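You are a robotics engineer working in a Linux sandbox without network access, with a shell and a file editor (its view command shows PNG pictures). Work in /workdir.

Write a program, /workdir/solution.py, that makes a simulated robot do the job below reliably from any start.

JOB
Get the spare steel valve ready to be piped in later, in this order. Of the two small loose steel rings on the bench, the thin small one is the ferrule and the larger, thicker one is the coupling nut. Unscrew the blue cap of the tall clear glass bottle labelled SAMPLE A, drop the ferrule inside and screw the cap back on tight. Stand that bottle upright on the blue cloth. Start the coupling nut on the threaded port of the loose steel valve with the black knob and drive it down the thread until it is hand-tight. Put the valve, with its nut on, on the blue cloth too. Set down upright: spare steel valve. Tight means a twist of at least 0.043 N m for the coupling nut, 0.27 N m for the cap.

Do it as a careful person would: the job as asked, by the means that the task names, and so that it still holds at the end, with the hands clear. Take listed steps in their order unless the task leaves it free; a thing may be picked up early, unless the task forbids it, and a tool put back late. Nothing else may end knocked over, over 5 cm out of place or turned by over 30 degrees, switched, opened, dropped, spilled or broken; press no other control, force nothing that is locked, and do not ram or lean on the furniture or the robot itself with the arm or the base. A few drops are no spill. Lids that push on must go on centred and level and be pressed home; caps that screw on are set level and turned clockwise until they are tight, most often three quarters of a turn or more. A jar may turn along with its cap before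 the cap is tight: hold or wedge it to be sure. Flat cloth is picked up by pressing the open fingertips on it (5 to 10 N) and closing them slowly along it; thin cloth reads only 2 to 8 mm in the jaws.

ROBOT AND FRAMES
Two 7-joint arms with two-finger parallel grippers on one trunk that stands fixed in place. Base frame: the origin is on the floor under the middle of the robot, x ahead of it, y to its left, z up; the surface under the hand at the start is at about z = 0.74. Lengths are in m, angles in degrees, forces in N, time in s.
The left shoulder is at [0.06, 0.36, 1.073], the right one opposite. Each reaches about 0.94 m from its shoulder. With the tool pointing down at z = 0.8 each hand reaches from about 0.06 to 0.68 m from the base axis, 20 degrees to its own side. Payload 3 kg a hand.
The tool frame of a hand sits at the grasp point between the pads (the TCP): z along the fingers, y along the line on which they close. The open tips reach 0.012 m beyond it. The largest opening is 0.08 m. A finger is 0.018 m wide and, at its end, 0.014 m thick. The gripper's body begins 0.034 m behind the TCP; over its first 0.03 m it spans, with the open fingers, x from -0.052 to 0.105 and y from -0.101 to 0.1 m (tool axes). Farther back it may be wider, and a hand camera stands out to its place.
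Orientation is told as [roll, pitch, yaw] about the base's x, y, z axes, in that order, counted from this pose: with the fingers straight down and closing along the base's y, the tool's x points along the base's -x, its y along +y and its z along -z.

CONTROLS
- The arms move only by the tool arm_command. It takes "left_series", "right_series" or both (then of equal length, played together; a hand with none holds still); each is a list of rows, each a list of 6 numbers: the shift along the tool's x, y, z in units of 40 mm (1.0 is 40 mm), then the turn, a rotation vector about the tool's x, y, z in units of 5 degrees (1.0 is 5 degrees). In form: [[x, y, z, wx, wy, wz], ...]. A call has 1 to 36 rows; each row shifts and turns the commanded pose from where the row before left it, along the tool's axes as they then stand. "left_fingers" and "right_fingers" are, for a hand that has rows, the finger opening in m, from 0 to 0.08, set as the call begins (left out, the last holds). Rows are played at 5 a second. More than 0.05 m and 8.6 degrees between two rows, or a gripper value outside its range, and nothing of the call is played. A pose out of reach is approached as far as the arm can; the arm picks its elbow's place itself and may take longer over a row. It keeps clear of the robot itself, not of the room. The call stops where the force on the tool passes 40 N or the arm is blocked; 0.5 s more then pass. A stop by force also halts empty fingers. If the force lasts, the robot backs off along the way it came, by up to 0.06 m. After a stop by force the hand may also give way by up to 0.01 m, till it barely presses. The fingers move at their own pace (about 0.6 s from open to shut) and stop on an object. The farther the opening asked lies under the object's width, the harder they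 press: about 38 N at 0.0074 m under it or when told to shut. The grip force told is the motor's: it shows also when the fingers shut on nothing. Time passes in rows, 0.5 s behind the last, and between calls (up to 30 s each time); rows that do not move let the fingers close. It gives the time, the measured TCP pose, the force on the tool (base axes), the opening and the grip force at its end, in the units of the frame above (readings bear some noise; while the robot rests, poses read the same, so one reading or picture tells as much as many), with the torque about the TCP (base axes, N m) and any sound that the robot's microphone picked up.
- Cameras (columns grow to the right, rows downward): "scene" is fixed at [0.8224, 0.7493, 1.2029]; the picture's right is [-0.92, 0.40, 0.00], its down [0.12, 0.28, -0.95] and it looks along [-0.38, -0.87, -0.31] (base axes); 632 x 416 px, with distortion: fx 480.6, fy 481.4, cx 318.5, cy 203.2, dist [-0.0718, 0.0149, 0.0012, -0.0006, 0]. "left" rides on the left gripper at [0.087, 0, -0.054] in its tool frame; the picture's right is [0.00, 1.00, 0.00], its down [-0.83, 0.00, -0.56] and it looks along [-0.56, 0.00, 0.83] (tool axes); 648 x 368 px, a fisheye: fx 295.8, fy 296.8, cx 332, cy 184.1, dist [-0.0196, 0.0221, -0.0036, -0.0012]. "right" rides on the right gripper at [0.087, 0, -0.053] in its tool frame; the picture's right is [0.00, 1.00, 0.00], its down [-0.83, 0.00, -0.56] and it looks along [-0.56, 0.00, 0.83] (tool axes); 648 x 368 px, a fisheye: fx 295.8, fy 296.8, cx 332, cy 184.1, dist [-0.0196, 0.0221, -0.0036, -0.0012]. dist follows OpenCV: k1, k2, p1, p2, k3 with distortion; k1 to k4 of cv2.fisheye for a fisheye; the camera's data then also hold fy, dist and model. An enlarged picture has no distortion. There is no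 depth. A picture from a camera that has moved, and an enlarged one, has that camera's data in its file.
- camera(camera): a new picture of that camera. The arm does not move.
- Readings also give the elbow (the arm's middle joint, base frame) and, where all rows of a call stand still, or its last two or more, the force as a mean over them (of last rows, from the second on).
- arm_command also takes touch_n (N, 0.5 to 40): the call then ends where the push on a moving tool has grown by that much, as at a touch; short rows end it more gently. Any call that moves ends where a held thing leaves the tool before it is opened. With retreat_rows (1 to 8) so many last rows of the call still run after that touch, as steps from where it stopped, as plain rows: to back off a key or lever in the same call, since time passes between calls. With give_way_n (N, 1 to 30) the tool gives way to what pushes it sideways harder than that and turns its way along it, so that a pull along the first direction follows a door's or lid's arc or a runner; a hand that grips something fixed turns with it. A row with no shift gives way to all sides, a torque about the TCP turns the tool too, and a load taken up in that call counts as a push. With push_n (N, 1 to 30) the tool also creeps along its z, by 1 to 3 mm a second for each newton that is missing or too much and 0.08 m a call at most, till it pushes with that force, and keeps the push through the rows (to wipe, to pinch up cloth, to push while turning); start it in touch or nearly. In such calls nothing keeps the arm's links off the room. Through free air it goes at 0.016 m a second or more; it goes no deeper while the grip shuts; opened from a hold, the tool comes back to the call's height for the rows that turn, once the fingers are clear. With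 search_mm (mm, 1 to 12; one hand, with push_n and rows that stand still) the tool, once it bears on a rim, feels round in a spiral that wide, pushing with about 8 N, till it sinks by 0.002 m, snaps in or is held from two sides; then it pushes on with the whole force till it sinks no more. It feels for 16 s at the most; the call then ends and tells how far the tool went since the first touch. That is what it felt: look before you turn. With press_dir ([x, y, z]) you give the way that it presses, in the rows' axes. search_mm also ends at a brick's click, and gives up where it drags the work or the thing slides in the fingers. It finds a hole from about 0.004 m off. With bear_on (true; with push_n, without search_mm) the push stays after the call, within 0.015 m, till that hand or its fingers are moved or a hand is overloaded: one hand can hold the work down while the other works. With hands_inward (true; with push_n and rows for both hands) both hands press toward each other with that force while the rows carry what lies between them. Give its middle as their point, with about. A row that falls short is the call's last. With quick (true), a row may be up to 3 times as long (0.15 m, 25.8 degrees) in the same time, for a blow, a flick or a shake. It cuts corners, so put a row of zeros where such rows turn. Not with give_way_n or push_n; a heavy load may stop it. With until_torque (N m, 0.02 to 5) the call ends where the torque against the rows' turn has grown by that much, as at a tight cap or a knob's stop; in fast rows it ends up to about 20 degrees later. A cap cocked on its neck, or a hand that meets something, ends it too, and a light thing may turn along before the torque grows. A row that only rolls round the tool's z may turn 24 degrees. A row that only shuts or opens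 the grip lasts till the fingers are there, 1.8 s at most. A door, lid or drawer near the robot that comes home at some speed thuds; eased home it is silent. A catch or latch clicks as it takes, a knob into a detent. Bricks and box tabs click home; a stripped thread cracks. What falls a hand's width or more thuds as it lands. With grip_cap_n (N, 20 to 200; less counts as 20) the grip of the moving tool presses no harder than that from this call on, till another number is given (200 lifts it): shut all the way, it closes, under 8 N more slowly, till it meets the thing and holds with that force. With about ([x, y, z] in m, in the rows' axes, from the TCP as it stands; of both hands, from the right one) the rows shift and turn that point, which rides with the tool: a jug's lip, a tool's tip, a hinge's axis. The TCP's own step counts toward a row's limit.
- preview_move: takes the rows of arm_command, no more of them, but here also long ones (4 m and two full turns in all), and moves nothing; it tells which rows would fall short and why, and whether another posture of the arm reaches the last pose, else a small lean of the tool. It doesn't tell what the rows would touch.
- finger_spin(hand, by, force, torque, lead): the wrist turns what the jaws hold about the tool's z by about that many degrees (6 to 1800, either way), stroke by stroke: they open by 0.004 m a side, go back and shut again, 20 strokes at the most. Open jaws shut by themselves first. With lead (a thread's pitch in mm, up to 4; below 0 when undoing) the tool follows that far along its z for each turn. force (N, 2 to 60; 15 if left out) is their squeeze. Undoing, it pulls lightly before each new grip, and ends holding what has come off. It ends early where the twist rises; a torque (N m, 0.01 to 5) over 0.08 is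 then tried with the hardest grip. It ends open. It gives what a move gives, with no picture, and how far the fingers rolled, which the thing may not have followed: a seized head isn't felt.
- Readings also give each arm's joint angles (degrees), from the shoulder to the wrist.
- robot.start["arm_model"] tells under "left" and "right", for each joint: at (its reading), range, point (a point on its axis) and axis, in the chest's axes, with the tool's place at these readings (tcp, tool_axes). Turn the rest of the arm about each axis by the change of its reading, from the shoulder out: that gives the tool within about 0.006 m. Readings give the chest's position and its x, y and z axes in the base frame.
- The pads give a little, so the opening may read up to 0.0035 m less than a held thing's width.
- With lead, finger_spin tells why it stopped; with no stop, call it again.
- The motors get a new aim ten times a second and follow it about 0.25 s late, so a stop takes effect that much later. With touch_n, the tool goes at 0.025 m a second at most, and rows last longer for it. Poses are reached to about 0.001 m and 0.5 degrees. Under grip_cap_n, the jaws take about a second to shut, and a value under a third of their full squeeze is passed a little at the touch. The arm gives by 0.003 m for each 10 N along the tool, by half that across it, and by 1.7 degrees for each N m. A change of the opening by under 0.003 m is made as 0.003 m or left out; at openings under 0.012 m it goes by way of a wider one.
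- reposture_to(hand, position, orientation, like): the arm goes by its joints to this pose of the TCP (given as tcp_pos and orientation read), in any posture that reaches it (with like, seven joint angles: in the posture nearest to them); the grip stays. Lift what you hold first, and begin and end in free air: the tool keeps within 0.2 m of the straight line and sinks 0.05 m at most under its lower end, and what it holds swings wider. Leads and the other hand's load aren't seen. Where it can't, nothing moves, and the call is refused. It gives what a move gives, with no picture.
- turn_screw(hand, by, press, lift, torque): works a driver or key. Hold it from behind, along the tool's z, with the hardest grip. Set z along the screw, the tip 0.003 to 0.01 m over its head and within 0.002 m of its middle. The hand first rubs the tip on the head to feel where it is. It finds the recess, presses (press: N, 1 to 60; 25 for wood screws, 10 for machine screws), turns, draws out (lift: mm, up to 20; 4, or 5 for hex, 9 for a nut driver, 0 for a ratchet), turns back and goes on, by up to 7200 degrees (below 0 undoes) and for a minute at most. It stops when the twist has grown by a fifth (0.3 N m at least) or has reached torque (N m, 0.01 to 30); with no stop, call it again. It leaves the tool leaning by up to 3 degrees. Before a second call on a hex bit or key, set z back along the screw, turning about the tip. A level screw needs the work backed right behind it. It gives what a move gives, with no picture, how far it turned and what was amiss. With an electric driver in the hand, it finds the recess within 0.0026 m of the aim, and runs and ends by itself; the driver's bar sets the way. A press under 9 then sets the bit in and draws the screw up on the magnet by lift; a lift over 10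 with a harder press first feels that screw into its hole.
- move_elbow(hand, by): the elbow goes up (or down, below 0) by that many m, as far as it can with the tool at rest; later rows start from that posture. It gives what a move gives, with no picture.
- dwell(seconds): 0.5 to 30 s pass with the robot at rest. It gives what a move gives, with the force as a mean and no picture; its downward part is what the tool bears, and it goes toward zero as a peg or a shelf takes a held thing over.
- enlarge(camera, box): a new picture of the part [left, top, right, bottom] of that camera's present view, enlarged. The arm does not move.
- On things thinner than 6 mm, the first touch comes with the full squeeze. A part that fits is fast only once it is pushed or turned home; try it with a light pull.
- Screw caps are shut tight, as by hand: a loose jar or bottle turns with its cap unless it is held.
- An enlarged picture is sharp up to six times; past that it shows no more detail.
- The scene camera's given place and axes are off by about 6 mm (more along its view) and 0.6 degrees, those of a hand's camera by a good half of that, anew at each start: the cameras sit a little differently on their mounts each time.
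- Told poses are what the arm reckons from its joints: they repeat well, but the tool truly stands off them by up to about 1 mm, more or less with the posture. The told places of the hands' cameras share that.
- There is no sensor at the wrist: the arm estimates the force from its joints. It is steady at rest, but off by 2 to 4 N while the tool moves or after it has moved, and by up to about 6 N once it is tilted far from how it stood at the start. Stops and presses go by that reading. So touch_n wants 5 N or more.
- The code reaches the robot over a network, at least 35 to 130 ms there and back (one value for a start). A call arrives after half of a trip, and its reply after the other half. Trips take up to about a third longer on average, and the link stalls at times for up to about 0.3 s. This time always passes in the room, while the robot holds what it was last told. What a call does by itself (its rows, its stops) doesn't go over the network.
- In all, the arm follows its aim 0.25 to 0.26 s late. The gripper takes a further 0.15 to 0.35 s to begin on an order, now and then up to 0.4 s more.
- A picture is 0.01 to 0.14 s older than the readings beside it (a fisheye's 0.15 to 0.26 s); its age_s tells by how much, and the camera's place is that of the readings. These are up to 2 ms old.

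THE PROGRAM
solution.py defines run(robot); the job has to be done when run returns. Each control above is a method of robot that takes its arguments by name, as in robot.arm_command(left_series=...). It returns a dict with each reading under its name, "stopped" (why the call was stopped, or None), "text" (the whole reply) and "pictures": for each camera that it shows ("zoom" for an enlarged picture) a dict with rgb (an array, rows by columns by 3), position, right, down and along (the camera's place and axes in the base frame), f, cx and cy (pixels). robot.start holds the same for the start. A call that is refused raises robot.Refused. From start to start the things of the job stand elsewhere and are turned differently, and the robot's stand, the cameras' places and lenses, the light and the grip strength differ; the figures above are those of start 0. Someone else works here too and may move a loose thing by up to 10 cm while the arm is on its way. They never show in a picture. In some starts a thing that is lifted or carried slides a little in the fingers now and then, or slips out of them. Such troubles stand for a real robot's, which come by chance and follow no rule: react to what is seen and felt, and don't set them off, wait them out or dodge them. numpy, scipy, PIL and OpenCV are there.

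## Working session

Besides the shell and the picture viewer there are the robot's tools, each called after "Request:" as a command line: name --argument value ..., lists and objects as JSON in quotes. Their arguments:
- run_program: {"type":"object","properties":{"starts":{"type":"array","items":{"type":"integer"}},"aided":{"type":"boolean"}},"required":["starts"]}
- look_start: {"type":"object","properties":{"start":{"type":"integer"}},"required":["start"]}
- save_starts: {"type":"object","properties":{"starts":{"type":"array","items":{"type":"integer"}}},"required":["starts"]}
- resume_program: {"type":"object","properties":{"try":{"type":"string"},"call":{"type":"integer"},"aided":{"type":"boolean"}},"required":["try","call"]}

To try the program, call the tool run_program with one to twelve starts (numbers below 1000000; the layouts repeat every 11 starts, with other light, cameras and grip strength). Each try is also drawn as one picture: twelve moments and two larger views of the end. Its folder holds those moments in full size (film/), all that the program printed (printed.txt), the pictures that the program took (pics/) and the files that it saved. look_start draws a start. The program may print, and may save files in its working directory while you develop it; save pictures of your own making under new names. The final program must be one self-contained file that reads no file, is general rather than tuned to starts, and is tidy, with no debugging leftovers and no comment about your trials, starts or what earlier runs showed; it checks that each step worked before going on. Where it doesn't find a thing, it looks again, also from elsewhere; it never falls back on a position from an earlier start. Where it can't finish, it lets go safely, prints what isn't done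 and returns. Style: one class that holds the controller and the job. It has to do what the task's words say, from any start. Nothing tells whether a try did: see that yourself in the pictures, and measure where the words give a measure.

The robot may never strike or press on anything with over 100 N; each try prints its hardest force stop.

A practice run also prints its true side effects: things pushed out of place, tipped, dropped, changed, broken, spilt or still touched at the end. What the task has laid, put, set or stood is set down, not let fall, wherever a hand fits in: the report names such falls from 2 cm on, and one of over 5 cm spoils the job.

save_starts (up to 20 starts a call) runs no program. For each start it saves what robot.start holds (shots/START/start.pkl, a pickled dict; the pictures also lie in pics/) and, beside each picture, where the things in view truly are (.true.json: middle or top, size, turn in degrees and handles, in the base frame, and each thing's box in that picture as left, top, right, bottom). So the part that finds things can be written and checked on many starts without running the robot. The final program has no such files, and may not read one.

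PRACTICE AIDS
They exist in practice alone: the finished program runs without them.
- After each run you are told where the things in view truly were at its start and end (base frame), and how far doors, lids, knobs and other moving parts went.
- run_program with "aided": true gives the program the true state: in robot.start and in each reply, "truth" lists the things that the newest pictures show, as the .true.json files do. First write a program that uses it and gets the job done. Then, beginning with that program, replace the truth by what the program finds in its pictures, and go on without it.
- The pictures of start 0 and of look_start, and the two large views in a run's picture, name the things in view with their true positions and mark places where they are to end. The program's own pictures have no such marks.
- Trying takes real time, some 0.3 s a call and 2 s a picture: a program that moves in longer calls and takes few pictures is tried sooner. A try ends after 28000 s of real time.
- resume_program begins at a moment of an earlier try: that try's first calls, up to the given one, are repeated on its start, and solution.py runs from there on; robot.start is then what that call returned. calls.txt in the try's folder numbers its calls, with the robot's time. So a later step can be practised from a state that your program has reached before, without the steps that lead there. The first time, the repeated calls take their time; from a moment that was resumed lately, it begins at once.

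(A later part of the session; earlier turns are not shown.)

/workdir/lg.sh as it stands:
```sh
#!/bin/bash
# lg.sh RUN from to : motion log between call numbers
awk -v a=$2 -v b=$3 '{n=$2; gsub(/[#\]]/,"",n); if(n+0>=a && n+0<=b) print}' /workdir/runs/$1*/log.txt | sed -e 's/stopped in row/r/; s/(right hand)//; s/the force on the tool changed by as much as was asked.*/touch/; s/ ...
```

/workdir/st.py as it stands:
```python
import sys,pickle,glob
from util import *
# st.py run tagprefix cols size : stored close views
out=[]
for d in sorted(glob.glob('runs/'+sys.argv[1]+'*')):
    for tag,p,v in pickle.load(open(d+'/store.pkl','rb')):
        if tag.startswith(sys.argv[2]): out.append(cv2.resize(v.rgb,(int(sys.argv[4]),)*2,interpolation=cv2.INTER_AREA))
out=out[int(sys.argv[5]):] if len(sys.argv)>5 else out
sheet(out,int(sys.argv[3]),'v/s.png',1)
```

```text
truly, at the start (base frame, m): lab bottle middle [0.595, -0.219, 0.808], turned 124.0 degrees; steel ferrule middle [0.782, -0.204, 0.744], turned -31.0 degrees; wiping cloth middle [0.417, 0.148, 0.741], its own corners [[0.294, 0.274, 0.741], [0.29, 0.035, 0.741], [0.531, 0.028, 0.741], [0.536, 0.267, 0.741]], 100% lying open; spare angle valve middle [0.468, -0.358, 0.79], turned -130.0 degrees; slit foam collar middle [0.765, -0.386, 0.907]; cap middle [0.595, -0.219, 0.869], turned 124.0 degrees; foam pad middle [0.762, -0.384, 0.882]; ultrasonic cleaner lid middle [0.762, -0.396, 0.867], turned to -0.0 degrees (shut 0.0, open 100.0); front organiser lid middle [0.697, 0.277, 0.896], turned to -0.0 degrees (shut 0.0, open 100.0); second organiser lid middle [0.754, 0.277, 0.896], turned to -0.0 degrees (shut 0.0, open 100.0); spare valve knob middle [0.501, -0.314, 0.764], turned to -0.0 degrees (shut 0.0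, open 180.0); soapy water tray middle [0.578, -0.4, 0.761], turned -90.0 degrees; third organiser lid middle [0.811, 0.277, 0.896], turned to -0.0 degrees (shut 0.0, open 100.0); ultrasonic cleaner start key middle [0.754, -0.293, 0.815], slid to -0.0 (shut 0.0, open 0.002); measuring jug middle [0.64, -0.65, 0.812], turned -70.0 degrees; flange clamp jaw middle [0.819, 0.192, 0.836], turned to -0.0 degrees (shut 0.0, open 110.0)
truly, at the end (base frame, m): lab bottle middle [0.469, 0.2, 0.809], turned 111.0 degrees; steel ferrule middle [0.468, 0.2, 0.75], turned 160.0 degrees; wiping cloth middle [0.417, 0.148, 0.741], its own corners [[0.294, 0.274, 0.741], [0.29, 0.035, 0.741], [0.531, 0.028, 0.741], [0.536, 0.267, 0.741]], 100% lying open; spare angle valve middle [0.371, 0.101, 0.791], turned 174.0 degrees; slit foam collar middle [0.765, -0.386, 0.907]; soapy water tray middle [0.578, -0.4, 0.761], turned -90.0 degrees; foam pad middle [0.762, -0.384, 0.882]; ultrasonic cleaner lid middle [0.762, -0.396, 0.867], turned to -0.0 degrees (shut 0.0, open 100.0); cap middle [0.469, 0.2, 0.87], turned 69.0 degrees; lid middle [0.59, 0.44, 0.829], turned -90.0 degrees; lid middle [0.59, 0.36, 0.829], turned -90.0 degrees; ultrasonic cleaner start key middle [0.754, -0.293, 0.815], slid to -0.0 (shut 0.0, open 0.002); lab thermometer middle [0.31, -0.55, 0.745], turned -90.0 degrees; silica gel jar middle [0.59, 0.44, 0.786], turned -90.0 degrees; measuring jug middle [0.64, -0.65, 0.812], turned -70.0 degrees; ultrasonic cleaner middle [0.771, -0.394, 0.802], turned -91.0 degrees
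truly, parts that move: ultrasonic cleaner lid turns from 0 (shut) to 100 (open) degrees: -0 at the start, -0 to -0 on the way, -0 at the end; front organiser lid turns from 0 (shut) to 100 (open) degrees: -0 at the start, -0 to -0 on the way, -0 at the end; second organiser lid turns from 0 (shut) to 100 (open) degrees: -0 at the start, -0 to -0 on the way, -0 at the end; spare valve knob turns from 0 (shut) to 180 (open) degrees: -0 at the start, -0 to -0 on the way, 0 at the end; third organiser lid turns from 0 (shut) to 100 (open) degrees: -0 at the start, -0 to -0 on the way, -0 at the end; ultrasonic cleaner start key slides from 0 (shut) to 2 (open) mm: -0 at the start, -0 to -0 on the way, -0 at the end; flange clamp jaw turns from 0 (shut) to 110 (open) degrees: -0 at the start, -0 to -0 on the way, -0 at the end; lower rod holder slides from 0 (shut) to 170 (open) mm: 0 at the start, 0 to 0 on the way, 0 at the end
Done.

start 45: the program ran to its end; ended at 1056 s after 566 calls; force stops 0; side effects: none; picture: runs/034_start45/film.png
truly, at the start (base frame, m): lab bottle middle [0.49, -0.218, 0.808], turned -128.0 degrees; steel ferrule middle [0.853, -0.144, 0.744], turned 164.0 degrees; wiping cloth middle [0.367, 0.098, 0.741], its own corners [[0.244, 0.224, 0.741], [0.24, -0.015, 0.741], [0.481, -0.022, 0.741], [0.486, 0.217, 0.741]], 100% lying open; spare angle valve middle [0.39, -0.497, 0.79], turned -39.0 degrees; slit foam collar middle [0.715, -0.436, 0.907]; cap middle [0.49, -0.218, 0.869], turned -128.0 degrees; foam pad middle [0.712, -0.434, 0.882]; ultrasonic cleaner lid middle [0.712, -0.446, 0.867], turned to -0.0 degrees (shut 0.0, open 100.0); front organiser lid middle [0.647, 0.227, 0.896], turned to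 -0.0 degrees (shut 0.0, open 100.0); centring ring middle [0.646, 0.123, 0.832], turned 70.0 degrees; second organiser lid middle [0.704, 0.227, 0.896], turned to -0.0 degrees (shut 0.0, open 100.0); centring ring middle [0.644, 0.175, 0.832], turned 30.0 degrees; blank flange middle [0.702, 0.149, 0.834], turned 30.0 degrees; soapy water tray middle [0.528, -0.45, 0.761], turned -90.0 degrees; third organiser lid middle [0.761, 0.227, 0.896], turned to -0.0 degrees (shut 0.0, open 100.0); ultrasonic cleaner start key middle [0.704, -0.343, 0.815], slid to -0.0 (shut 0.0, open 0.002)
truly, at the end (base frame, m): lab bottle middle [0.421, 0.151, 0.809], turned -139.0 degrees; steel ferrule middle [0.42, 0.151, 0.75], turned 38.0 degrees; wiping cloth middle [0.367, 0.098, 0.741], its own corners [[0.244, 0.224, 0.741], [0.24, -0.015, 0.741], [0.481, -0.022, 0.741], [0.486, 0.217, 0.741]], 100% lying open; spare angle valve middle [0.31, 0.067, 0.79], turned 147.0 degrees; slit foam collar middle [0.715, -0.436, 0.907]; foam pad middle [0.712, -0.434, 0.882]; ultrasonic cleaner lid middle [0.712, -0.446, 0.867], turned to -0.0 degrees (shut 0.0, open 100.0); soapy water tray middle [0.528, -0.45, 0.761], turned -90.0 degrees; lid middle [0.54, 0.39, 0.829], turned -90.0 degrees; ultrasonic cleaner start key middle [0.704, -0.343, 0.815], slid to -0.0 (shut 0.0, open 0.002); lid middle [0.54, 0.31, 0.829], turned -90.0 degrees; cap middle [0.421, 0.151, 0.87], turned 174.0 degrees; silica gel jar middle [0.54, 0.39, 0.786], turned -90.0 degrees; ultrasonic cleaner middle [0.721, -0.444, 0.802], turned -91.0 degrees; silica sand jar middle [0.54, 0.31, 0.786], turned -90.0 degrees; front organiser lid middle [0.647, 0.227, 0.896], turned to -0.0 degrees (shut 0.0, open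 100.0)
truly, parts that move: ultrasonic cleaner lid turns from 0 (shut) to 100 (open) degrees: -0 at the start, -0 to -0 on the way, -0 at the end; front organiser lid turns from 0 (shut) to 100 (open) degrees: -0 at the start, -0 to -0 on the way, -0 at the end; second organiser lid turns from 0 (shut) to 100 (open) degrees: -0 at the start, -0 to -0 on the way, -0 at the end; third organiser lid turns from 0 (shut) to 100 (open) degrees: -0 at the start, -0 to -0 on the way, -0 at the end; ultrasonic cleaner start key slides from 0 (shut) to 2 (open) mm: -0 at the start, -0 to -0 on the way, -0 at the end; spare valve knob turns from 0 (shut) to 180 (open) degrees: -0 at the start, -0 to -0 on the way, 0 at the end; lower rod holder bolt turns from 0 (shut) to 360 (open) degrees: 0 at the start, 0 to 0 on the way, 0 at the end; lower rod holder slides from 0 (shut) to 170 (open) mm: 0 at the start, 0 to 0 on the way, 0 at the end
trouble 156 drop_ferrule the right hand was held up (stopped in row 9 (right hand): the held thing left the tool; the commanded pose is
trouble 202 drop_ferrule the right hand was held up (stopped in row 16 (right hand): the held thing left the tool; the commanded pose i
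Done.

start 46: the program ran to its end; ended at 1013 s after 534 calls; force stops 0; side effects: none; picture: runs/034_start46/film.png
truly, at the start (base frame, m): lab bottle middle [0.513, -0.234, 0.808], turned -14.0 degrees; steel ferrule middle [0.726, -0.148, 0.744], turned -107.0 degrees; wiping cloth middle [0.367, 0.098, 0.741], its own corners [[0.244, 0.224, 0.741], [0.24, -0.015, 0.741], [0.481, -0.022, 0.741], [0.486, 0.217, 0.741]], 100% lying open; spare angle valve middle [0.309, -0.196, 0.79], turned -144.0 degrees; cap middle [0.513, -0.234, 0.869], turned -14.0 degrees; front organiser lid middle [0.647, 0.227, 0.896], turned to -0.0 degrees (shut 0.0, open 100.0); lid middle [0.54, 0.31, 0.829], turned -90.0 degrees; second organiser lid middle [0.704, 0.227, 0.896], turned to -0.0 degrees (shut 0.0, open 100.0); spare valve knob middle [0.352, -0.162, 0.764], turned to -0.0 degrees (shut 0.0, open 180.0); slit foam collar middle [0.715, -0.436, 0.907]; soapy water tray middle [0.528, -0.45, 0.761], turned -90.0 degrees; marker pen middle [0.605, -0.025, 0.749], turned -82.0 degrees; foam pad middle [0.712, -0.434, 0.882]; ultrasonic cleaner lid middle [0.712, -0.446, 0.867], turned to -0.0 degrees (shut 0.0, open 100.0); silica sand jar middle [0.54, 0.31, 0.786], turned -90.0 degrees; third organiser lid middle [0.761, 0.227, 0.896], turned to -0.0 degrees (shut 0.0, open 100.0)
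truly, at the end (base frame, m): lab bottle middle [0.422, 0.152, 0.809], turned -23.0 degrees; steel ferrule middle [0.421, 0.152, 0.75], turned -66.0 degrees; wiping cloth middle [0.367, 0.098, 0.741], its own corners [[0.244, 0.224, 0.741], [0.24, -0.015, 0.741], [0.481, -0.022, 0.741], [0.486, 0.217, 0.741]], 100% lying open; spare angle valve middle [0.311, 0.065, 0.791], turned 150.0 degrees; slit foam collar middle [0.715, -0.436, 0.907]; foam pad middle [0.712, -0.434, 0.882]; ultrasonic cleaner lid middle [0.712, -0.446, 0.867], turned to -0.0 degrees (shut 0.0, open 100.0); soapy water tray middle [0.528, -0.45, 0.761], turned -90.0 degrees; lid middle [0.54, 0.39, 0.829], turned -90.0 degrees; ultrasonic cleaner start key middle [0.704, -0.343, 0.815], slid to -0.0 (shut 0.0, open 0.002); lid middle [0.54, 0.31, 0.829], turned -90.0 degrees; cap middle [0.422, 0.152, 0.87], turned -69.0 degrees; ultrasonic cleaner middle [0.721, -0.444, 0.802], turned -91.0 degrees; silica gel jar middle [0.54, 0.39, 0.786], turned -90.0 degrees; silica sand jar middle [0.54, 0.31, 0.786], turned -90.0 degrees; front organiser lid middle [0.647, 0.227, 0.896], turned to -0.0 degrees (shut 0.0, open 100.0)
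truly, parts that move: front organiser lid turns from 0 (shut) to 100 (open) degrees: -0 at the start, -0 to -0 on the way, -0 at the end; second organiser lid turns from 0 (shut) to 100 (open) degrees: -0 at the start, -0 to -0 on the way, -0 at the end; spare valve knob turns from 0 (shut) to 180 (open) degrees: -0 at the start, -0 to -0 on the way, 0 at the end; ultrasonic cleaner lid turns from 0 (shut) to 100 (open) degrees: -0 at the start, -0 to -0 on the way, -0 at the end; third organiser lid turns from 0 (shut) to 100 (open) degrees: -0 at the start, -0 to -0 on the way, -0 at the end; ultrasonic cleaner start key slides from 0 (shut) to 2 (open) mm: -0 at the start, -0 to -0 on the way, -0 at the end; rear organiser lid turns from 0 (shut) to 100 (open) degrees: -0 at the start, -0 to -0 on the way, -0 at the end; tube furnace upper latch turns from 0 (shut) to 100 (open) degrees: 14 at the start, 14 to 14 on the way, 14 at the end
trouble 135 drop_ferrule the right hand was held up (stopped in row 24 (right hand): the held thing left the tool; the commanded pose i
trouble 387 fit_nut the right hand was held up (stopped in row 9 (right hand): the held thing left the tool; the commanded pose is
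Done.

start 47: the program ran to its end; ended at 925 s after 476 calls; force stops 0; side effects: none; picture: runs/034_start47/film.png
truly, at the start (base frame, m): lab bottle middle [0.541, -0.294, 0.808], turned 100.0 degrees; steel ferrule middle [0.676, -0.379, 0.744], turned 121.0 degrees; wiping cloth middle [0.367, -0.002, 0.741], its own corners [[0.244, 0.124, 0.741], [0.24, -0.115, 0.741], [0.481, -0.122, 0.741], [0.486, 0.117, 0.741]], 100% lying open; spare angle valve middle [0.299, -0.269, 0.79], turned 68.0 degrees; front organiser lid middle [0.647, 0.127, 0.896], turned to -0.0 degrees (shut 0.0, open 100.0); second organiser lid middle [0.704, 0.127, 0.896], turned to -0.0 degrees (shut 0.0, open 100.0); third organiser lid middle [0.761, 0.127, 0.896], turned to -0.0 degrees (shut 0.0, open 100.0); blank flange middle [0.702, 0.049, 0.834], turned 30.0 degrees; rear organiser lid middle [0.818, 0.127, 0.896], turned to -0.0 degrees (shut 0.0, open 100.0); blank flange middle [0.703, 0.101, 0.834], turned -10.0 degrees; cap middle [0.541, -0.294, 0.869], turned 100.0 degrees; flange clamp jaw middle [0.769, 0.042, 0.836], turned to -0.0 degrees (shut 0.0, open 110.0); blank flange middle [0.701, 0.153, 0.834], turned -50.0 degrees; centring ring middle [0.644, 0.179, 0.832], turned -50.0 degrees; flange clamp jaw middle [0.767, 0.13, 0.836], turned to -0.0 degrees (shut 0.0, open 110.0); lid middle [0.54, 0.21, 0.829], turned -90.0 degrees
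truly, at the end (base frame, m): lab bottle middle [0.422, 0.043, 0.809], turned 99.0 degrees; steel ferrule middle [0.413, 0.037, 0.75], turned -26.0 degrees; wiping cloth middle [0.367, -0.002, 0.741], its own corners [[0.244, 0.124, 0.741], [0.24, -0.115, 0.741], [0.481, -0.122, 0.741], [0.486, 0.117, 0.741]], 100% lying open; spare angle valve middle [0.308, -0.043, 0.791], turned 142.0 degrees; slit foam collar middle [0.715, -0.536, 0.907]; foam pad middle [0.712, -0.534, 0.882]; ultrasonic cleaner start key middle [0.704, -0.443, 0.815], slid to -0.0 (shut 0.0, open 0.002); ultrasonic cleaner lid middle [0.712, -0.546, 0.867], turned to -0.0 degrees (shut 0.0, open 100.0); lid middle [0.54, 0.29, 0.829], turned -90.0 degrees; soapy water tray middle [0.528, -0.55, 0.761], turned -90.0 degrees; coupling nut middle [0.31, -0.041, 0.835], turned 53.0 degrees; lid middle [0.54, 0.21, 0.829], turned -90.0 degrees; silica gel jar middle [0.54, 0.29, 0.786], turned -90.0 degrees
truly, parts that move: front organiser lid turns from 0 (shut) to 100 (open) degrees: -0 at the start, -0 to -0 on the way, -0 at the end; second organiser lid turns from 0 (shut) to 100 (open) degrees: -0 at the start, -0 to -0 on the way, -0 at the end; third organiser lid turns from 0 (shut) to 100 (open) degrees: -0 at the start, -0 to -0 on the way, -0 at the end; rear organiser lid turns from 0 (shut) to 100 (open) degrees: -0 at the start, -0 to -0 on the way, -0 at the end; flange clamp jaw turns from 0 (shut) to 110 (open) degrees: -0 at the start, -0 to -0 on the way, -0 at the end; flange clamp jaw turns from 0 (shut) to 110 (open) degrees: -0 at the start, -0 to -0 on the way, -0 at the end; spare valve knob turns from 0 (shut) to 180 (open) degrees: -0 at the start, -0 to -0 on the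 way, 0 at the end; ultrasonic cleaner lid turns from 0 (shut) to 100 (open) degrees: -0 at the start, -0 to -0 on the way, -0 at the end
Done.

start 48: the program ran to its end; ended at 903 s after 498 calls; force stops 0; side effects: none; picture: runs/034_start48/film.png
truly, at the start (base frame, m): lab bottle middle [0.504, -0.075, 0.808], turned -55.0 degrees; steel ferrule middle [0.79, -0.121, 0.744], turned 159.0 degrees; wiping cloth middle [0.367, 0.098, 0.741], its own corners [[0.244, 0.224, 0.741], [0.24, -0.015, 0.741], [0.481, -0.022, 0.741], [0.486, 0.217, 0.741]], 100% lying open; spare angle valve middle [0.337, -0.397, 0.79], turned -48.0 degrees; front organiser lid middle [0.647, 0.227, 0.896], turned to -0.0 degrees (shut 0.0, open 100.0); second organiser lid middle [0.704, 0.227, 0.896], turned to -0.0 degrees (shut 0.0, open 100.0); centring ring middle [0.646, 0.123, 0.832], turned 70.0 degrees; centring ring middle [0.644, 0.175, 0.832], turned 30.0 degrees; third organiser lid middle [0.761, 0.227, 0.896], turned to -0.0 degrees (shut 0.0, open 100.0); cap middle [0.504, -0.075, 0.869], turned -55.0 degrees; centring ring middle [0.646, 0.227, 0.832], turned -10.0 degrees; slit foam collar middle [0.715, -0.436, 0.907]; foam pad middle [0.712, -0.434, 0.882]; centring ring middle [0.644, 0.279, 0.832], turned -50.0 degrees; ultrasonic cleaner lid middle [0.712, -0.446, 0.867], turned to -0.0 degrees (shut 0.0, open 100.0); rear organiser lid middle [0.818, 0.227, 0.896], turned to -0.0 degrees (shut 0.0, open 100.0)
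truly, at the end (base frame, m): lab bottle middle [0.421, 0.151, 0.809], turned -68.0 degrees; steel ferrule middle [0.421, 0.152, 0.75], turned 144.0 degrees; wiping cloth middle [0.367, 0.098, 0.741], its own corners [[0.244, 0.224, 0.741], [0.24, -0.015, 0.741], [0.481, -0.022, 0.741], [0.486, 0.217, 0.741]], 100% lying open; spare angle valve middle [0.322, 0.053, 0.791], turned 147.0 degrees; slit foam collar middle [0.715, -0.436, 0.907]; foam pad middle [0.712, -0.434, 0.882]; ultrasonic cleaner lid middle [0.712, -0.446, 0.867], turned to -0.0 degrees (shut 0.0, open 100.0); soapy water tray middle [0.528, -0.45, 0.761], turned -90.0 degrees; lid middle [0.54, 0.39, 0.829], turned -90.0 degrees; ultrasonic cleaner start key middle [0.704, -0.343, 0.815], slid to -0.0 (shut 0.0, open 0.002); lid middle [0.54, 0.31, 0.829], turned -90.0 degrees; cap middle [0.421, 0.151, 0.87], turned -106.0 degrees; ultrasonic cleaner middle [0.721, -0.444, 0.802], turned -91.0 degrees; silica gel jar middle [0.54, 0.39, 0.786], turned -90.0 degrees; silica sand jar middle [0.54, 0.31, 0.786], turned -90.0 degrees
truly, parts that move: front organiser lid turns from 0 (shut) to 100 (open) degrees: -0 at the start, -0 to -0 on the way, -0 at the end; second organiser lid turns from 0 (shut) to 100 (open) degrees: -0 at the start, -0 to -0 on the way, -0 at the end; third organiser lid turns from 0 (shut) to 100 (open) degrees: -0 at the start, -0 to -0 on the way, -0 at the end; ultrasonic cleaner lid turns from 0 (shut) to 100 (open) degrees: -0 at the start, -0 to -0 on the way, -0 at the end; rear organiser lid turns from 0 (shut) to 100 (open) degrees: -0 at the start, -0 to -0 on the way, -0 at the end; ultrasonic cleaner start key slides from 0 (shut) to 2 (open) mm: -0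 at the start, -0 to -0 on the way, -0 at the end; spare valve knob turns from 0 (shut) to 180 (open) degrees: -0 at the start, -0 to -0 on the way, 0 at the end; lower rod holder bolt turns from 0 (shut) to 360 (open) degrees: 0 at the start, 0 to 0 on the way, 0 at the end
Done.

start 49: the program ran to its end; ended at 1166 s after 852 calls; force stops 0; side effects: none; picture: runs/034_start49/film.png
truly, at the start (base frame, m): lab bottle middle [0.481, -0.086, 0.808], turned 137.0 degrees; steel ferrule middle [0.68, -0.129, 0.744], turned -20.0 degrees; wiping cloth middle [0.367, 0.098, 0.741], its own corners [[0.244, 0.224, 0.741], [0.24, -0.015, 0.741], [0.481, -0.022, 0.741], [0.486, 0.217, 0.741]], 100% lying open; spare angle valve middle [0.384, -0.412, 0.79], turned -170.0 degrees; front organiser lid middle [0.647, 0.227, 0.896], turned to -0.0 degrees (shut 0.0, open 100.0); second organiser lid middle [0.704, 0.227, 0.896], turned to -0.0 degrees (shut 0.0, open 100.0); third organiser lid middle [0.761, 0.227, 0.896], turned to -0.0 degrees (shut 0.0, open 100.0); centring ring middle [0.646, 0.227, 0.832], turned -10.0 degrees; blank flange middle [0.703, 0.201, 0.834], turned -10.0 degrees; rear organiser lid middle [0.818, 0.227, 0.896], turned to -0.0 degrees (shut 0.0, open 100.0); blank flange middle [0.701, 0.253, 0.834], turned -50.0 degrees; centring ring middle [0.644, 0.279, 0.832], turned -50.0 degrees; cap middle [0.481, -0.086, 0.869], turned 137.0 degrees; lid middle [0.54, 0.31, 0.829], turned -90.0 degrees; blank flange middle [0.703, 0.305, 0.834], turned -90.0 degrees; centring ring middle [0.646, 0.331, 0.832], turned -90.0 degrees
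truly, at the end (base frame, m): lab bottle middle [0.378, -0.1, 0.808], turned 147.0 degrees; steel ferrule middle [0.494, -0.257, 0.752], turned 108.0 degrees; wiping cloth middle [0.367, 0.098, 0.741], its own corners [[0.244, 0.224, 0.741], [0.24, -0.015, 0.741], [0.481, -0.022, 0.741], [0.486, 0.217, 0.741]], 100% lying open; spare angle valve middle [0.384, -0.412, 0.79], turned -170.0 degrees; slit foam collar middle [0.715, -0.436, 0.907]; spare valve knob middle [0.438, -0.399, 0.764], turned to -0.0 degrees (shut 0.0, open 180.0); foam pad middle [0.712, -0.434, 0.882]; ultrasonic cleaner lid middle [0.712, -0.446, 0.867], turned to -0.0 degrees (shut 0.0, open 100.0); cap middle [0.458, -0.233, 0.753], turned 163.0 degrees; soapy water tray middle [0.528, -0.45, 0.761], turned -90.0 degrees; lid middle [0.54, 0.39, 0.829], turned -90.0 degrees; ultrasonic cleaner start key middle [0.704, -0.343, 0.815], slid to -0.0 (shut 0.0, open 0.002); lid middle [0.54, 0.31, 0.829], turned -90.0 degrees; ultrasonic cleaner middle [0.721, -0.444, 0.802], turned -91.0 degrees; silica gel jar middle [0.54, 0.39, 0.786], turned -90.0 degrees; silica sand jar middle [0.54, 0.31, 0.786], turned -90.0 degrees
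truly, parts that move: front organiser lid turns from 0 (shut) to 100 (open) degrees: -0 at the start, -0 to -0 on the way, -0 at the end; second organiser lid turns from 0 (shut) to 100 (open) degrees: -0 at the start, -0 to -0 on the way, -0 at the end; third organiser lid turns from 0 (shut) to 100 (open) degrees: -0 at the start, -0 to -0 on the way, -0 at the end; rear organiser lid turns from 0 (shut) to 100 (open) degrees: -0 at the start, -0 to -0 on the way, -0 at the end; ultrasonic cleaner lid turns from 0 (shut) to 100 (open) degrees: -0 at the start, -0 to -0 on the way, -0 at the end; spare valve knob turns from 0 (shut) to 180 (open) degrees: -0 at the start, -0 to -0 on the way, -0 at the end; ultrasonic cleaner start key slides from 0 (shut) to 2 (open) mm: -0 at the start, -0 to -0 on the way, -0 at the end; lower rod holder bolt turns from 0 (shut) to 360 (open) degrees: 0 at the start, 0 to 0 on the way, 0 at the end
trouble 134 drop_ferrule the right hand was held up (stopped in row 7 (right hand): the held thing left the tool; the commanded pose is
trouble 180 drop_ferrule the right hand was held up (stopped in row 31 (right hand): the held thing left the tool; the commanded pose i
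trouble 379 drop_ferrule the ferrule is not to be found within reach
trouble 604 drop_ferrule the ferrule is not to be found within reach
trouble 844 drop_ferrule the ferrule is not to be found within reach
Stopped: the ferrule is not to be found within reach. Not done: drop the ferrule into the bottle; screw the cap on tight; stand the bottle on the cloth; get the nut within reach; take hold of the valve; screw the nut onto the valve; stand the valve on the cloth; check that the bottle is still on the cloth.

start 50: the program ran to its end; ended at 924 s after 513 calls; force stops 0; side effects: none; picture: runs/034_start50/film.png
truly, at the start (base frame, m): lab bottle middle [0.587, -0.384, 0.808], turned 0.0 degrees; steel ferrule middle [0.731, -0.294, 0.744], turned 78.0 degrees; wiping cloth middle [0.417, -0.052, 0.741], its own corners [[0.294, 0.074, 0.741], [0.29, -0.165, 0.741], [0.531, -0.172, 0.741], [0.536, 0.067, 0.741]], 100% lying open; spare angle valve middle [0.439, -0.269, 0.79], turned 6.0 degrees; front organiser lid middle [0.697, 0.077, 0.896], turned to -0.0 degrees (shut 0.0, open 100.0); cap middle [0.587, -0.384, 0.869], turned 0.0 degrees; second organiser lid middle [0.754, 0.077, 0.896], turned to -0.0 degrees (shut 0.0, open 100.0); lid middle [0.59, 0.16, 0.829], turned -90.0 degrees; third organiser lid middle [0.811, 0.077, 0.896], turned to -0.0 degrees (shut 0.0, open 100.0); lid middle [0.59, 0.24, 0.829], turned -90.0 degrees; silica sand jar middle [0.59, 0.16, 0.786], turned -90.0 degrees; spare valve knob middle [0.385, -0.278, 0.764], turned to -0.0 degrees (shut 0.0, open 180.0)
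truly, at the end (base frame, m): lab bottle middle [0.469, -0.004, 0.809], turned -9.0 degrees; steel ferrule middle [0.469, -0.005, 0.75], turned 76.0 degrees; wiping cloth middle [0.417, -0.052, 0.741], its own corners [[0.294, 0.074, 0.741], [0.29, -0.165, 0.741], [0.531, -0.172, 0.741], [0.536, 0.067, 0.741]], 100% lying open; spare angle valve middle [0.371, -0.101, 0.791], turned 154.0 degrees; coupling nut middle [0.373, -0.099, 0.835], turned 94.0 degrees; spare valve knob middle [0.422, -0.123, 0.764], turned to 0.0 degrees (shut 0.0, open 180.0); cap middle [0.469, -0.004, 0.87], turned -50.0 degrees; slit foam collar middle [0.765, -0.586, 0.907]; ultrasonic cleaner start key middle [0.754, -0.493, 0.815], slid to -0.0 (shut 0.0, open 0.002); soapy water tray middle [0.578, -0.6, 0.761], turned -90.0 degrees; foam pad middle [0.762, -0.584, 0.882]; marker pen middle [0.655, -0.175, 0.749], turned -82.0 degrees
truly, parts that move: front organiser lid turns from 0 (shut) to 100 (open) degrees: -0 at the start, -0 to -0 on the way, -0 at the end; second organiser lid turns from 0 (shut) to 100 (open) degrees: -0 at the start, -0 to -0 on the way, -0 at the end; third organiser lid turns from 0 (shut) to 100 (open) degrees: -0 at the start, -0 to -0 on the way, -0 at the end; spare valve knob turns from 0 (shut) to 180 (open) degrees: -0 at the start, -0 to -0 on the way, 0 at the end; ultrasonic cleaner start key slides from 0 (shut) to 2 (open) mm: -0 at the start, -0 to -0 on the way, -0 at the end; ultrasonic cleaner lid turns from 0 (shut) to 100 (open) degrees: -0 at the start, -0 to -0 on the way, -0 at the end; rear organiser lid turns from 0 (shut) to 100 (open) degrees: -0 at the start, -0 to -0 on the way, -0 at the end; flange clamp jaw turns from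 0 (shut) to 110 (open) degrees: -0 at the start, -0 to -0 on the way, -0 at the end
Done.

start 51: the program ran to its end; ended at 824 s after 452 calls; force stops 0; side effects: none; picture: runs/034_start51/film.png
truly, at the start (base frame, m): lab bottle middle [0.544, -0.224, 0.808], turned 62.0 degrees; steel ferrule middle [0.725, -0.13, 0.744], turned -83.0 degrees; wiping cloth middle [0.367, 0.098, 0.741], its own corners [[0.244, 0.224, 0.741], [0.24, -0.015, 0.741], [0.481, -0.022, 0.741], [0.486, 0.217, 0.741]], 100% lying open; spare angle valve middle [0.393, -0.484, 0.79], turned 107.0 degrees; spare valve knob middle [0.412, -0.536, 0.764], turned to -0.0 degrees (shut 0.0, open 180.0); slit foam collar middle [0.715, -0.436, 0.907]; foam pad middle [0.712, -0.434, 0.882]; soapy water tray middle [0.528, -0.45, 0.761], turned -90.0 degrees; ultrasonic cleaner lid middle [0.712, -0.446, 0.867], turned to -0.0 degrees (shut 0.0, open 100.0); measuring jug middle [0.59, -0.7, 0.812], turned -70.0 degrees; cap middle [0.544, -0.224, 0.869], turned 62.0 degrees; lab thermometer middle [0.26, -0.6, 0.745], turned -90.0 degrees; front organiser lid middle [0.647, 0.227, 0.896], turned to -0.0 degrees (shut 0.0, open 100.0); ultrasonic cleaner start key middle [0.704, -0.343, 0.815], slid to -0.0 (shut 0.0, open 0.002); ultrasonic cleaner middle [0.721, -0.444, 0.802], turned -91.0 degrees; second organiser lid middle [0.704, 0.227, 0.896], turned to -0.0 degrees (shut 0.0, open 100.0)
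truly, at the end (base frame, m): lab bottle middle [0.423, 0.151, 0.809], turned 51.0 degrees; steel ferrule middle [0.422, 0.153, 0.75], turned -91.0 degrees; wiping cloth middle [0.367, 0.098, 0.741], its own corners [[0.244, 0.224, 0.741], [0.24, -0.015, 0.741], [0.481, -0.022, 0.741], [0.486, 0.217, 0.741]], 100% lying open; spare angle valve middle [0.324, 0.053, 0.791], turned 150.0 degrees; slit foam collar middle [0.715, -0.436, 0.907]; foam pad middle [0.712, -0.434, 0.882]; ultrasonic cleaner lid middle [0.712, -0.446, 0.867], turned to -0.0 degrees (shut 0.0, open 100.0); soapy water tray middle [0.528, -0.45, 0.761], turned -90.0 degrees; lid middle [0.54, 0.39, 0.829], turned -90.0 degrees; ultrasonic cleaner start key middle [0.704, -0.343, 0.815], slid to -0.0 (shut 0.0, open 0.002); lid middle [0.54, 0.31, 0.829], turned -90.0 degrees; cap middle [0.423, 0.15, 0.87], turned 6.0 degrees; silica gel jar middle [0.54, 0.39, 0.786], turned -90.0 degrees; ultrasonic cleaner middle [0.721, -0.444, 0.802], turned -91.0 degrees; silica sand jar middle [0.54, 0.31, 0.786], turned -90.0 degrees
truly, parts that move: spare valve knob turns from 0 (shut) to 180 (open) degrees: -0 at the start, -0 to -0 on the way, 0 at the end; ultrasonic cleaner lid turns from 0 (shut) to 100 (open) degrees: -0 at the start, -0 to -0 on the way, -0 at the end; front organiser lid turns from 0 (shut) to 100 (open) degrees: -0 at the start, -0 to -0 on the way, -0 at the end; ultrasonic cleaner start key slides from 0 (shut) to 2 (open) mm: -0 at the start, -0 to -0 on the way, -0 at the end; second organiser lid turns from 0 (shut) to 100 (open) degrees: -0 at the start, -0 to -0 on the way, -0 at the end; third organiser lid turns from 0 (shut) to 100 (open) degrees: -0 at the start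, -0 to -0 on the way, -0 at the end; rear organiser lid turns from 0 (shut) to 100 (open) degrees: -0 at the start, -0 to -0 on the way, -0 at the end; lower rod holder bolt turns from 0 (shut) to 360 (open) degrees: 0 at the start, 0 to 0 on the way, 0 at the end
Done.
```

```bash
cd /workdir && python ev.py 034 | cut -c1-400; for s in 41 42 45 46 49; do echo == $s; grep -E "left the tool|INHAND pick (nut|ferrule)" runs/034_start$s/log.txt | grep -v TROUBLE | sed -e 's/stopped in row/r/; s/(right hand)//; s/the commanded pose is now.*|/ /; s/, /,/g; s/ q \[[^]]*\]//; s/the held thing left the tool.*/LEFT/' | cut -c1-150; done
```

```text
034_start41 f0.67 b0.69 c0.8 n0.66 v0.67 #65 TROUBLE hold_bottle (' ( row 11 : the held thing left the tool; the commanded pose ; #73 bottle moved [  7.9 -15.7]; 1468; cap 428; #352 TROUBLE fit_nut (' ( row 20 : the held thing left the tool; the commanded pose is n; #361 nut moved [14.1  0.4]; #374 TROUBLE fit_nut (' ( row 20 : the held thing left the tool; the commanded pose is n; #396 TROUBLE fi
034_start42 f0.58 b0.67 c0.82 n0.71 v0.43 1281; cap 435; #235 TROUBLE fetch_nut (' ( row 6 : the held thing left the tool; the commanded pose is ; #243 nut unseen [0.72]; #265 TROUBLE fetch_nut (' ( row 4 : the held thing left the tool; the commanded pose is ; nut 523
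034_start43 f0.61 b0.72 c0.79 n0.52 v0.44 1429; cap 434; #267 strai; nut 538
034_start44 f0.52 b0.75 c0.89 n0.46 v0.69 1523; cap 426; nut 551
034_start45 f0.5 b0.71 c0.91 n0.64 v0.58 #156 TROUBLE drop_ferrule (' ( row 9 : the held thing left the tool; the commanded pose ; 0; #173 ferrule unseen [0.62]; #202 TROUBLE drop_ferrule (' ( row 16 : the held thing left the tool; the commanded pose; 0; #219 ferrule moved [ 8.1 -6.2]; #239 strai; #241 reposr; 1354; cap 433; nut 565
034_start46 f0.45 b0.63 c0.82 n0.58 v0.49 #135 TROUBLE drop_ferrule (' ( row 24 : the held thing left the tool; the commanded pose; 0; #163 ferrule slid [-0.1 -0.3 -0.3] tilt 179; 1418; cap 434; #387 TROUBLE fit_nut (' ( row 9 : the held thing left the tool; the commanded pose is no; #396 nut moved [12.4  0.9]; nut 532
034_start47 f0.63 b0.69 c0.81 n0.57 v0.36 1480; cap 431; nut 539
034_start48 f0.58 b0.73 c0.91 n0.75 v0.49 1331; cap 427; nut 532
034_start49 f0.47 b0.41 #134 TROUBLE drop_ferrule (' ( row 7 : the held thing left the tool; the commanded pose ; 0; #151 ferrule unseen [0.5]; #180 TROUBLE drop_ferrule (' ( row 31 : the held thing left the tool; the commanded pose; 0; #299 bottle slid [-0.3  0.4  5.5] tilt 0; #307 ferrule unseen [0.05]; #324 ferrule unseen [0.06]; #329 ferrule unseen [0.03]; #374 ferrule unseen [0.07]; #379 ferr
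034_start50 f0.53 b0.67 v0.48 c0.84 n0.65 1487; cap 426; nut 543; #447 reposl
034_start51 f0.65 b0.7 c0.9 n0.66 v0.52 1181; cap 429; nut 541
== 41
[110 #65]    R 35  [0.5245,-0.1832,0.9005] [-0.2,-0.1,57.4] F [0.0,0.2,-1.4] Tz -0.22 w 0.0331 e0.00 STOP r 11 : LEFT
[292 #160] INHAND pick ferrule pic 28 (array([ 3.6, 0.2,10.1]),'tilt',0) 0.0232
[503 #264] INHAND pick nut pic 42 (array([-3.2, 0.7, 8.9]),'tilt',0) 0.0315
[658 #350] INHAND pick nut pic 59 (array([2.3,0.5,5.7]),'tilt',0) 0.0327
[664 #352]    R 31  [0.5446,-0.1123,0.8536] [-0.1,-0.3,111.6] F [0.7,-1.2,-1.9] Tz -0.1 w 0.0 e0.02 STOP r 20 : LEFT
[705 #372] INHAND pick nut pic 62 (array([-5.3,-0.6, 6.7]),'tilt',0) 0.0319
[711 #374]    R 36  [0.6301,-0.1837,0.7749] [-0.3,47.2,58.8] F [0.3,-2.1,-3.2] Tz -0.36 w 0.0163 e0.01 STOP r 20 : LEFT
[749 #394] INHAND pick nut pic 65 (array([1. ,0.6,5.5]),'tilt',0) 0.0315
[753 #396]    R 27  [0.5159,-0.1839,0.8136] [-0.1,-0.1,135.0] F [0.9,-0.4,-1.6] Tz -0.15 w 0.0 e0.03 STOP r 11 : LEFT
[796 #416] INHAND pick nut pic 68 (array([1.4,0.3,6.1]),'tilt',0) 0.0327
[798 #417]    R 12  [0.5198,-0.1871,0.7764] [0.0,0.2,140.7] F [-0.4,-0.2,-2.1] Tz -0.21 w 0.0224 e0.03 STOP r 5 : LEFT
[823 #433] INHAND pick nut pic 70 (array([-0.6, 0.4, 5.8]),'tilt',0) 0.0323
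== 42
[257 #134] INHAND pick ferrule pic 24 (array([ 1.3, 0.9,10.1]),'tilt',0) 0.0235
[462 #233] INHAND pick nut pic 38 (array([-2.4, 0.3, 8.9]),'tilt',0) 0.0313
[466 #235]    R 10  [0.8353,-0.2532,0.774] [0.3,33.0,157.8] F [-0.3,-0.7,2.2] Tz 0.06 w 0.0 e0.02 STOP r 6 : LEFT
[513 #264] INHAND pick nut pic 43 (array([-0.7, 0. , 8.2]),'tilt',0) 0.0313
[515 #265]    R 4  [0.8689,-0.2494,0.7738] [0.0,14.2,157.5] F [-1.1,-0.6,0.7] Tz -0.12 w 0.0 e0.03 STOP r 4 : LEFT
[540 #279] INHAND pick nut pic 45 (array([-0.2,-0. , 7.9]),'tilt',0) 0.0316
[804 #433] INHAND pick nut pic 76 (array([ 1.6,-1. , 7.2]),'tilt',0) 0.0325
== 45
[90 #52] INHAND pick ferrule pic 12 (array([-1.7,-0.6,12. ]),'tilt',0) 0.0229
[286 #154] INHAND pick ferrule pic 27 (array([ 1.1,-0.1,10.9]),'tilt',0) 0.0237
[290 #156]    R 36  [0.6783,-0.1998,0.7682] [0.0,-0.3,105.4] F [2.2,0.4,0.0] Tz 0.09 w 0.0 e0.06 STOP r 9 : LEFT
[360 #200] INHAND pick ferrule pic 35 (array([ 0.2,-0. ,10.5]),'tilt',0) 0.0229
[365 #202]    R 30  [0.5681,-0.1478,0.8606] [-0.2,-0.3,66.6] F [0.8,0.3,-1.9] Tz -0.01 w 0.0 e0.06 STOP r 16 : LEFT
[410 #230] INHAND pick ferrule pic 40 (array([-1. ,-0.2,12.4]),'tilt',0) 0.0227
[461 #253] INHAND pick ferrule pic 43 (array([ 0.3, 0.4,11.3]),'tilt',0) 0.0237
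[668 #356] INHAND pick nut pic 57 (array([-0.8,-0.3, 7.9]),'tilt',0) 0.0315
[830 #442] INHAND pick nut pic 74 (array([-0.8,-0.1, 7.8]),'tilt',0) 0.0325
== 46
[257 #133] INHAND pick ferrule pic 24 (array([ 1. ,-0.6,10.3]),'tilt',0) 0.0227
[264 #135]    R 34  [0.5105,-0.1607,0.8652] [-0.1,0.1,98.9] F [-0.7,0.0,1.5] Tz 0.21 w 0.0 e0.04 STOP r 24 : LEFT
[300 #159] INHAND pick ferrule pic 28 (array([ 1. ,-0.3, 9.9]),'tilt',180) 0.0232
[521 #264] INHAND pick nut pic 42 (array([0.8,0. ,7.7]),'tilt',0) 0.0315
[733 #385] INHAND pick nut pic 66 (array([1.8,0.1,6.1]),'tilt',0) 0.0323
[738 #387]    R 35  [0.704,-0.223,0.8206] [-0.2,0.0,112.0] F [-0.2,-1.3,1.6] Tz 0.05 w 0.0 e0.01 STOP r 9 : LEFT
[779 #407] INHAND pick nut pic 69 (array([-0.4, 0. , 6.8]),'tilt',0) 0.032
== 49
[240 #132] INHAND pick ferrule pic 24 (array([-0.2,-0.7,10.1]),'tilt',0) 0.0237
[244 #134]    R 36  [0.6224,-0.1858,0.7673] [-0.1,-0.2,109.9] F [0.5,-0.2,-0.8] Tz -0.15 w 0.0 e0.05 STOP r 7 : LEFT
[310 #178] INHAND pick ferrule pic 32 (array([-0. , 0. , 9.6]),'tilt',0) 0.0235
[318 #180]    R 36  [0.4734,-0.1804,0.8675] [0.0,0.0,87.1] F [-0.2,-2.2,-0.9] Tz -0.12 w 0.0 e0.03 STOP r 31 : LEFT
```

```bash
cd /workdir && ./lg.sh 034_start49 125 260 200 | grep -v "   [RL] [0-9]* *[\[{]" | cut -c1-200 | head -50; python st.py 034_start49 ferrule 6 260
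```

```text
[232 #126] SIGHT ferrule pic 23 [0.47,0.16] [ 0.6795 -0.1288] moved [ 0.6 -0.6] true ([0.68,-0.129,0.744],0)
[240 #132] INHAND pick ferrule pic 24 (array([-0.2,-0.7,10.1]),'tilt',0) 0.0237
[244 #134] TROUBLE drop_ferrule RuntimeError('the right hand was held up (r 7 : the held thing left the tool; 
[248 #137] STEP drop_ferrule 431
[252 #141] SIGHT bottle pic 25 [0.79] [ 0.4383 -0.1002] moved [-0.1  0.3] true ([0.439,-0.101,0.808],0)
[258 #145] FLOOR 0
[258 #147] GRASP ferrule (array([ 0.622,-0.186, 0.754]),'turn',90,'lean',0,'short',0.0,'crowd',0.0)
[270 #151] SIGHT ferrule pic 27 [0.5] None moved None true ([0.648,-0.164,0.744],0)
[286 #166] CAND ferrule [[0.647,-0.163,0.74],[0.619,0.003,0.74],[0.47,-0.2,0.74]] 0.6
[286 #168] GRASP ferrule (array([ 0.647,-0.163, 0.754]),'turn',15,'lean',0,'short',0.0,'crowd',0.0)
[301 #172] SIGHT ferrule pic 31 [0.58,0.18] [ 0.6484 -0.1617] moved [1.  1.1] true ([0.648,-0.164,0.744],0)
[310 #178] INHAND pick ferrule pic 32 (array([-0. , 0. , 9.6]),'tilt',0) 0.0235
[318 #180] TROUBLE drop_ferrule RuntimeError('the right hand was held up (r 31 : the held thing left the tool; 
[322 #183] STEP drop_ferrule 531
[325 #187] SIGHT bottle pic 33 [0.8] [ 0.4383 -0.1003] moved [-0.1 -0. ] true ([0.439,-0.101,0.808],0)
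[332 #192] FLOOR 0
[332 #193] GRASP ferrule None
[346 #208] CAND ferrule [[0.386,-0.062,0.74],[0.461,-0.048,0.74],[0.42,-0.022,0.74]] 0.6
[346 #210] NOT REACHED right [ 0.363 -0.083  0.756] 079 m and 0.0 degrees; no clear posture reaches the last pose from here; it does with the tool turned by [8.0,7.0,11.0] degrees about the base axes)
[346 #212] NOT REACHED right [ 0.36  -0.085  0.756] 083 m and 0.0 degrees; no clear posture reaches the last pose from here; it does with the tool turned by [8.0,7.0,11.0] degrees about the base axes)
[346 #213] GRASP ferrule None
[346 #214] GRASP ferrule None
[346 #215] GRASP ferrule None
[360 #228] NOT REACHED right [0.42 0.06 1.07] uld fall short: row 4,5 (row 4: the arm would meet the other arm; short by 0.079 m and 6.0 degrees; no clear posture reaches the last pose from here)
```

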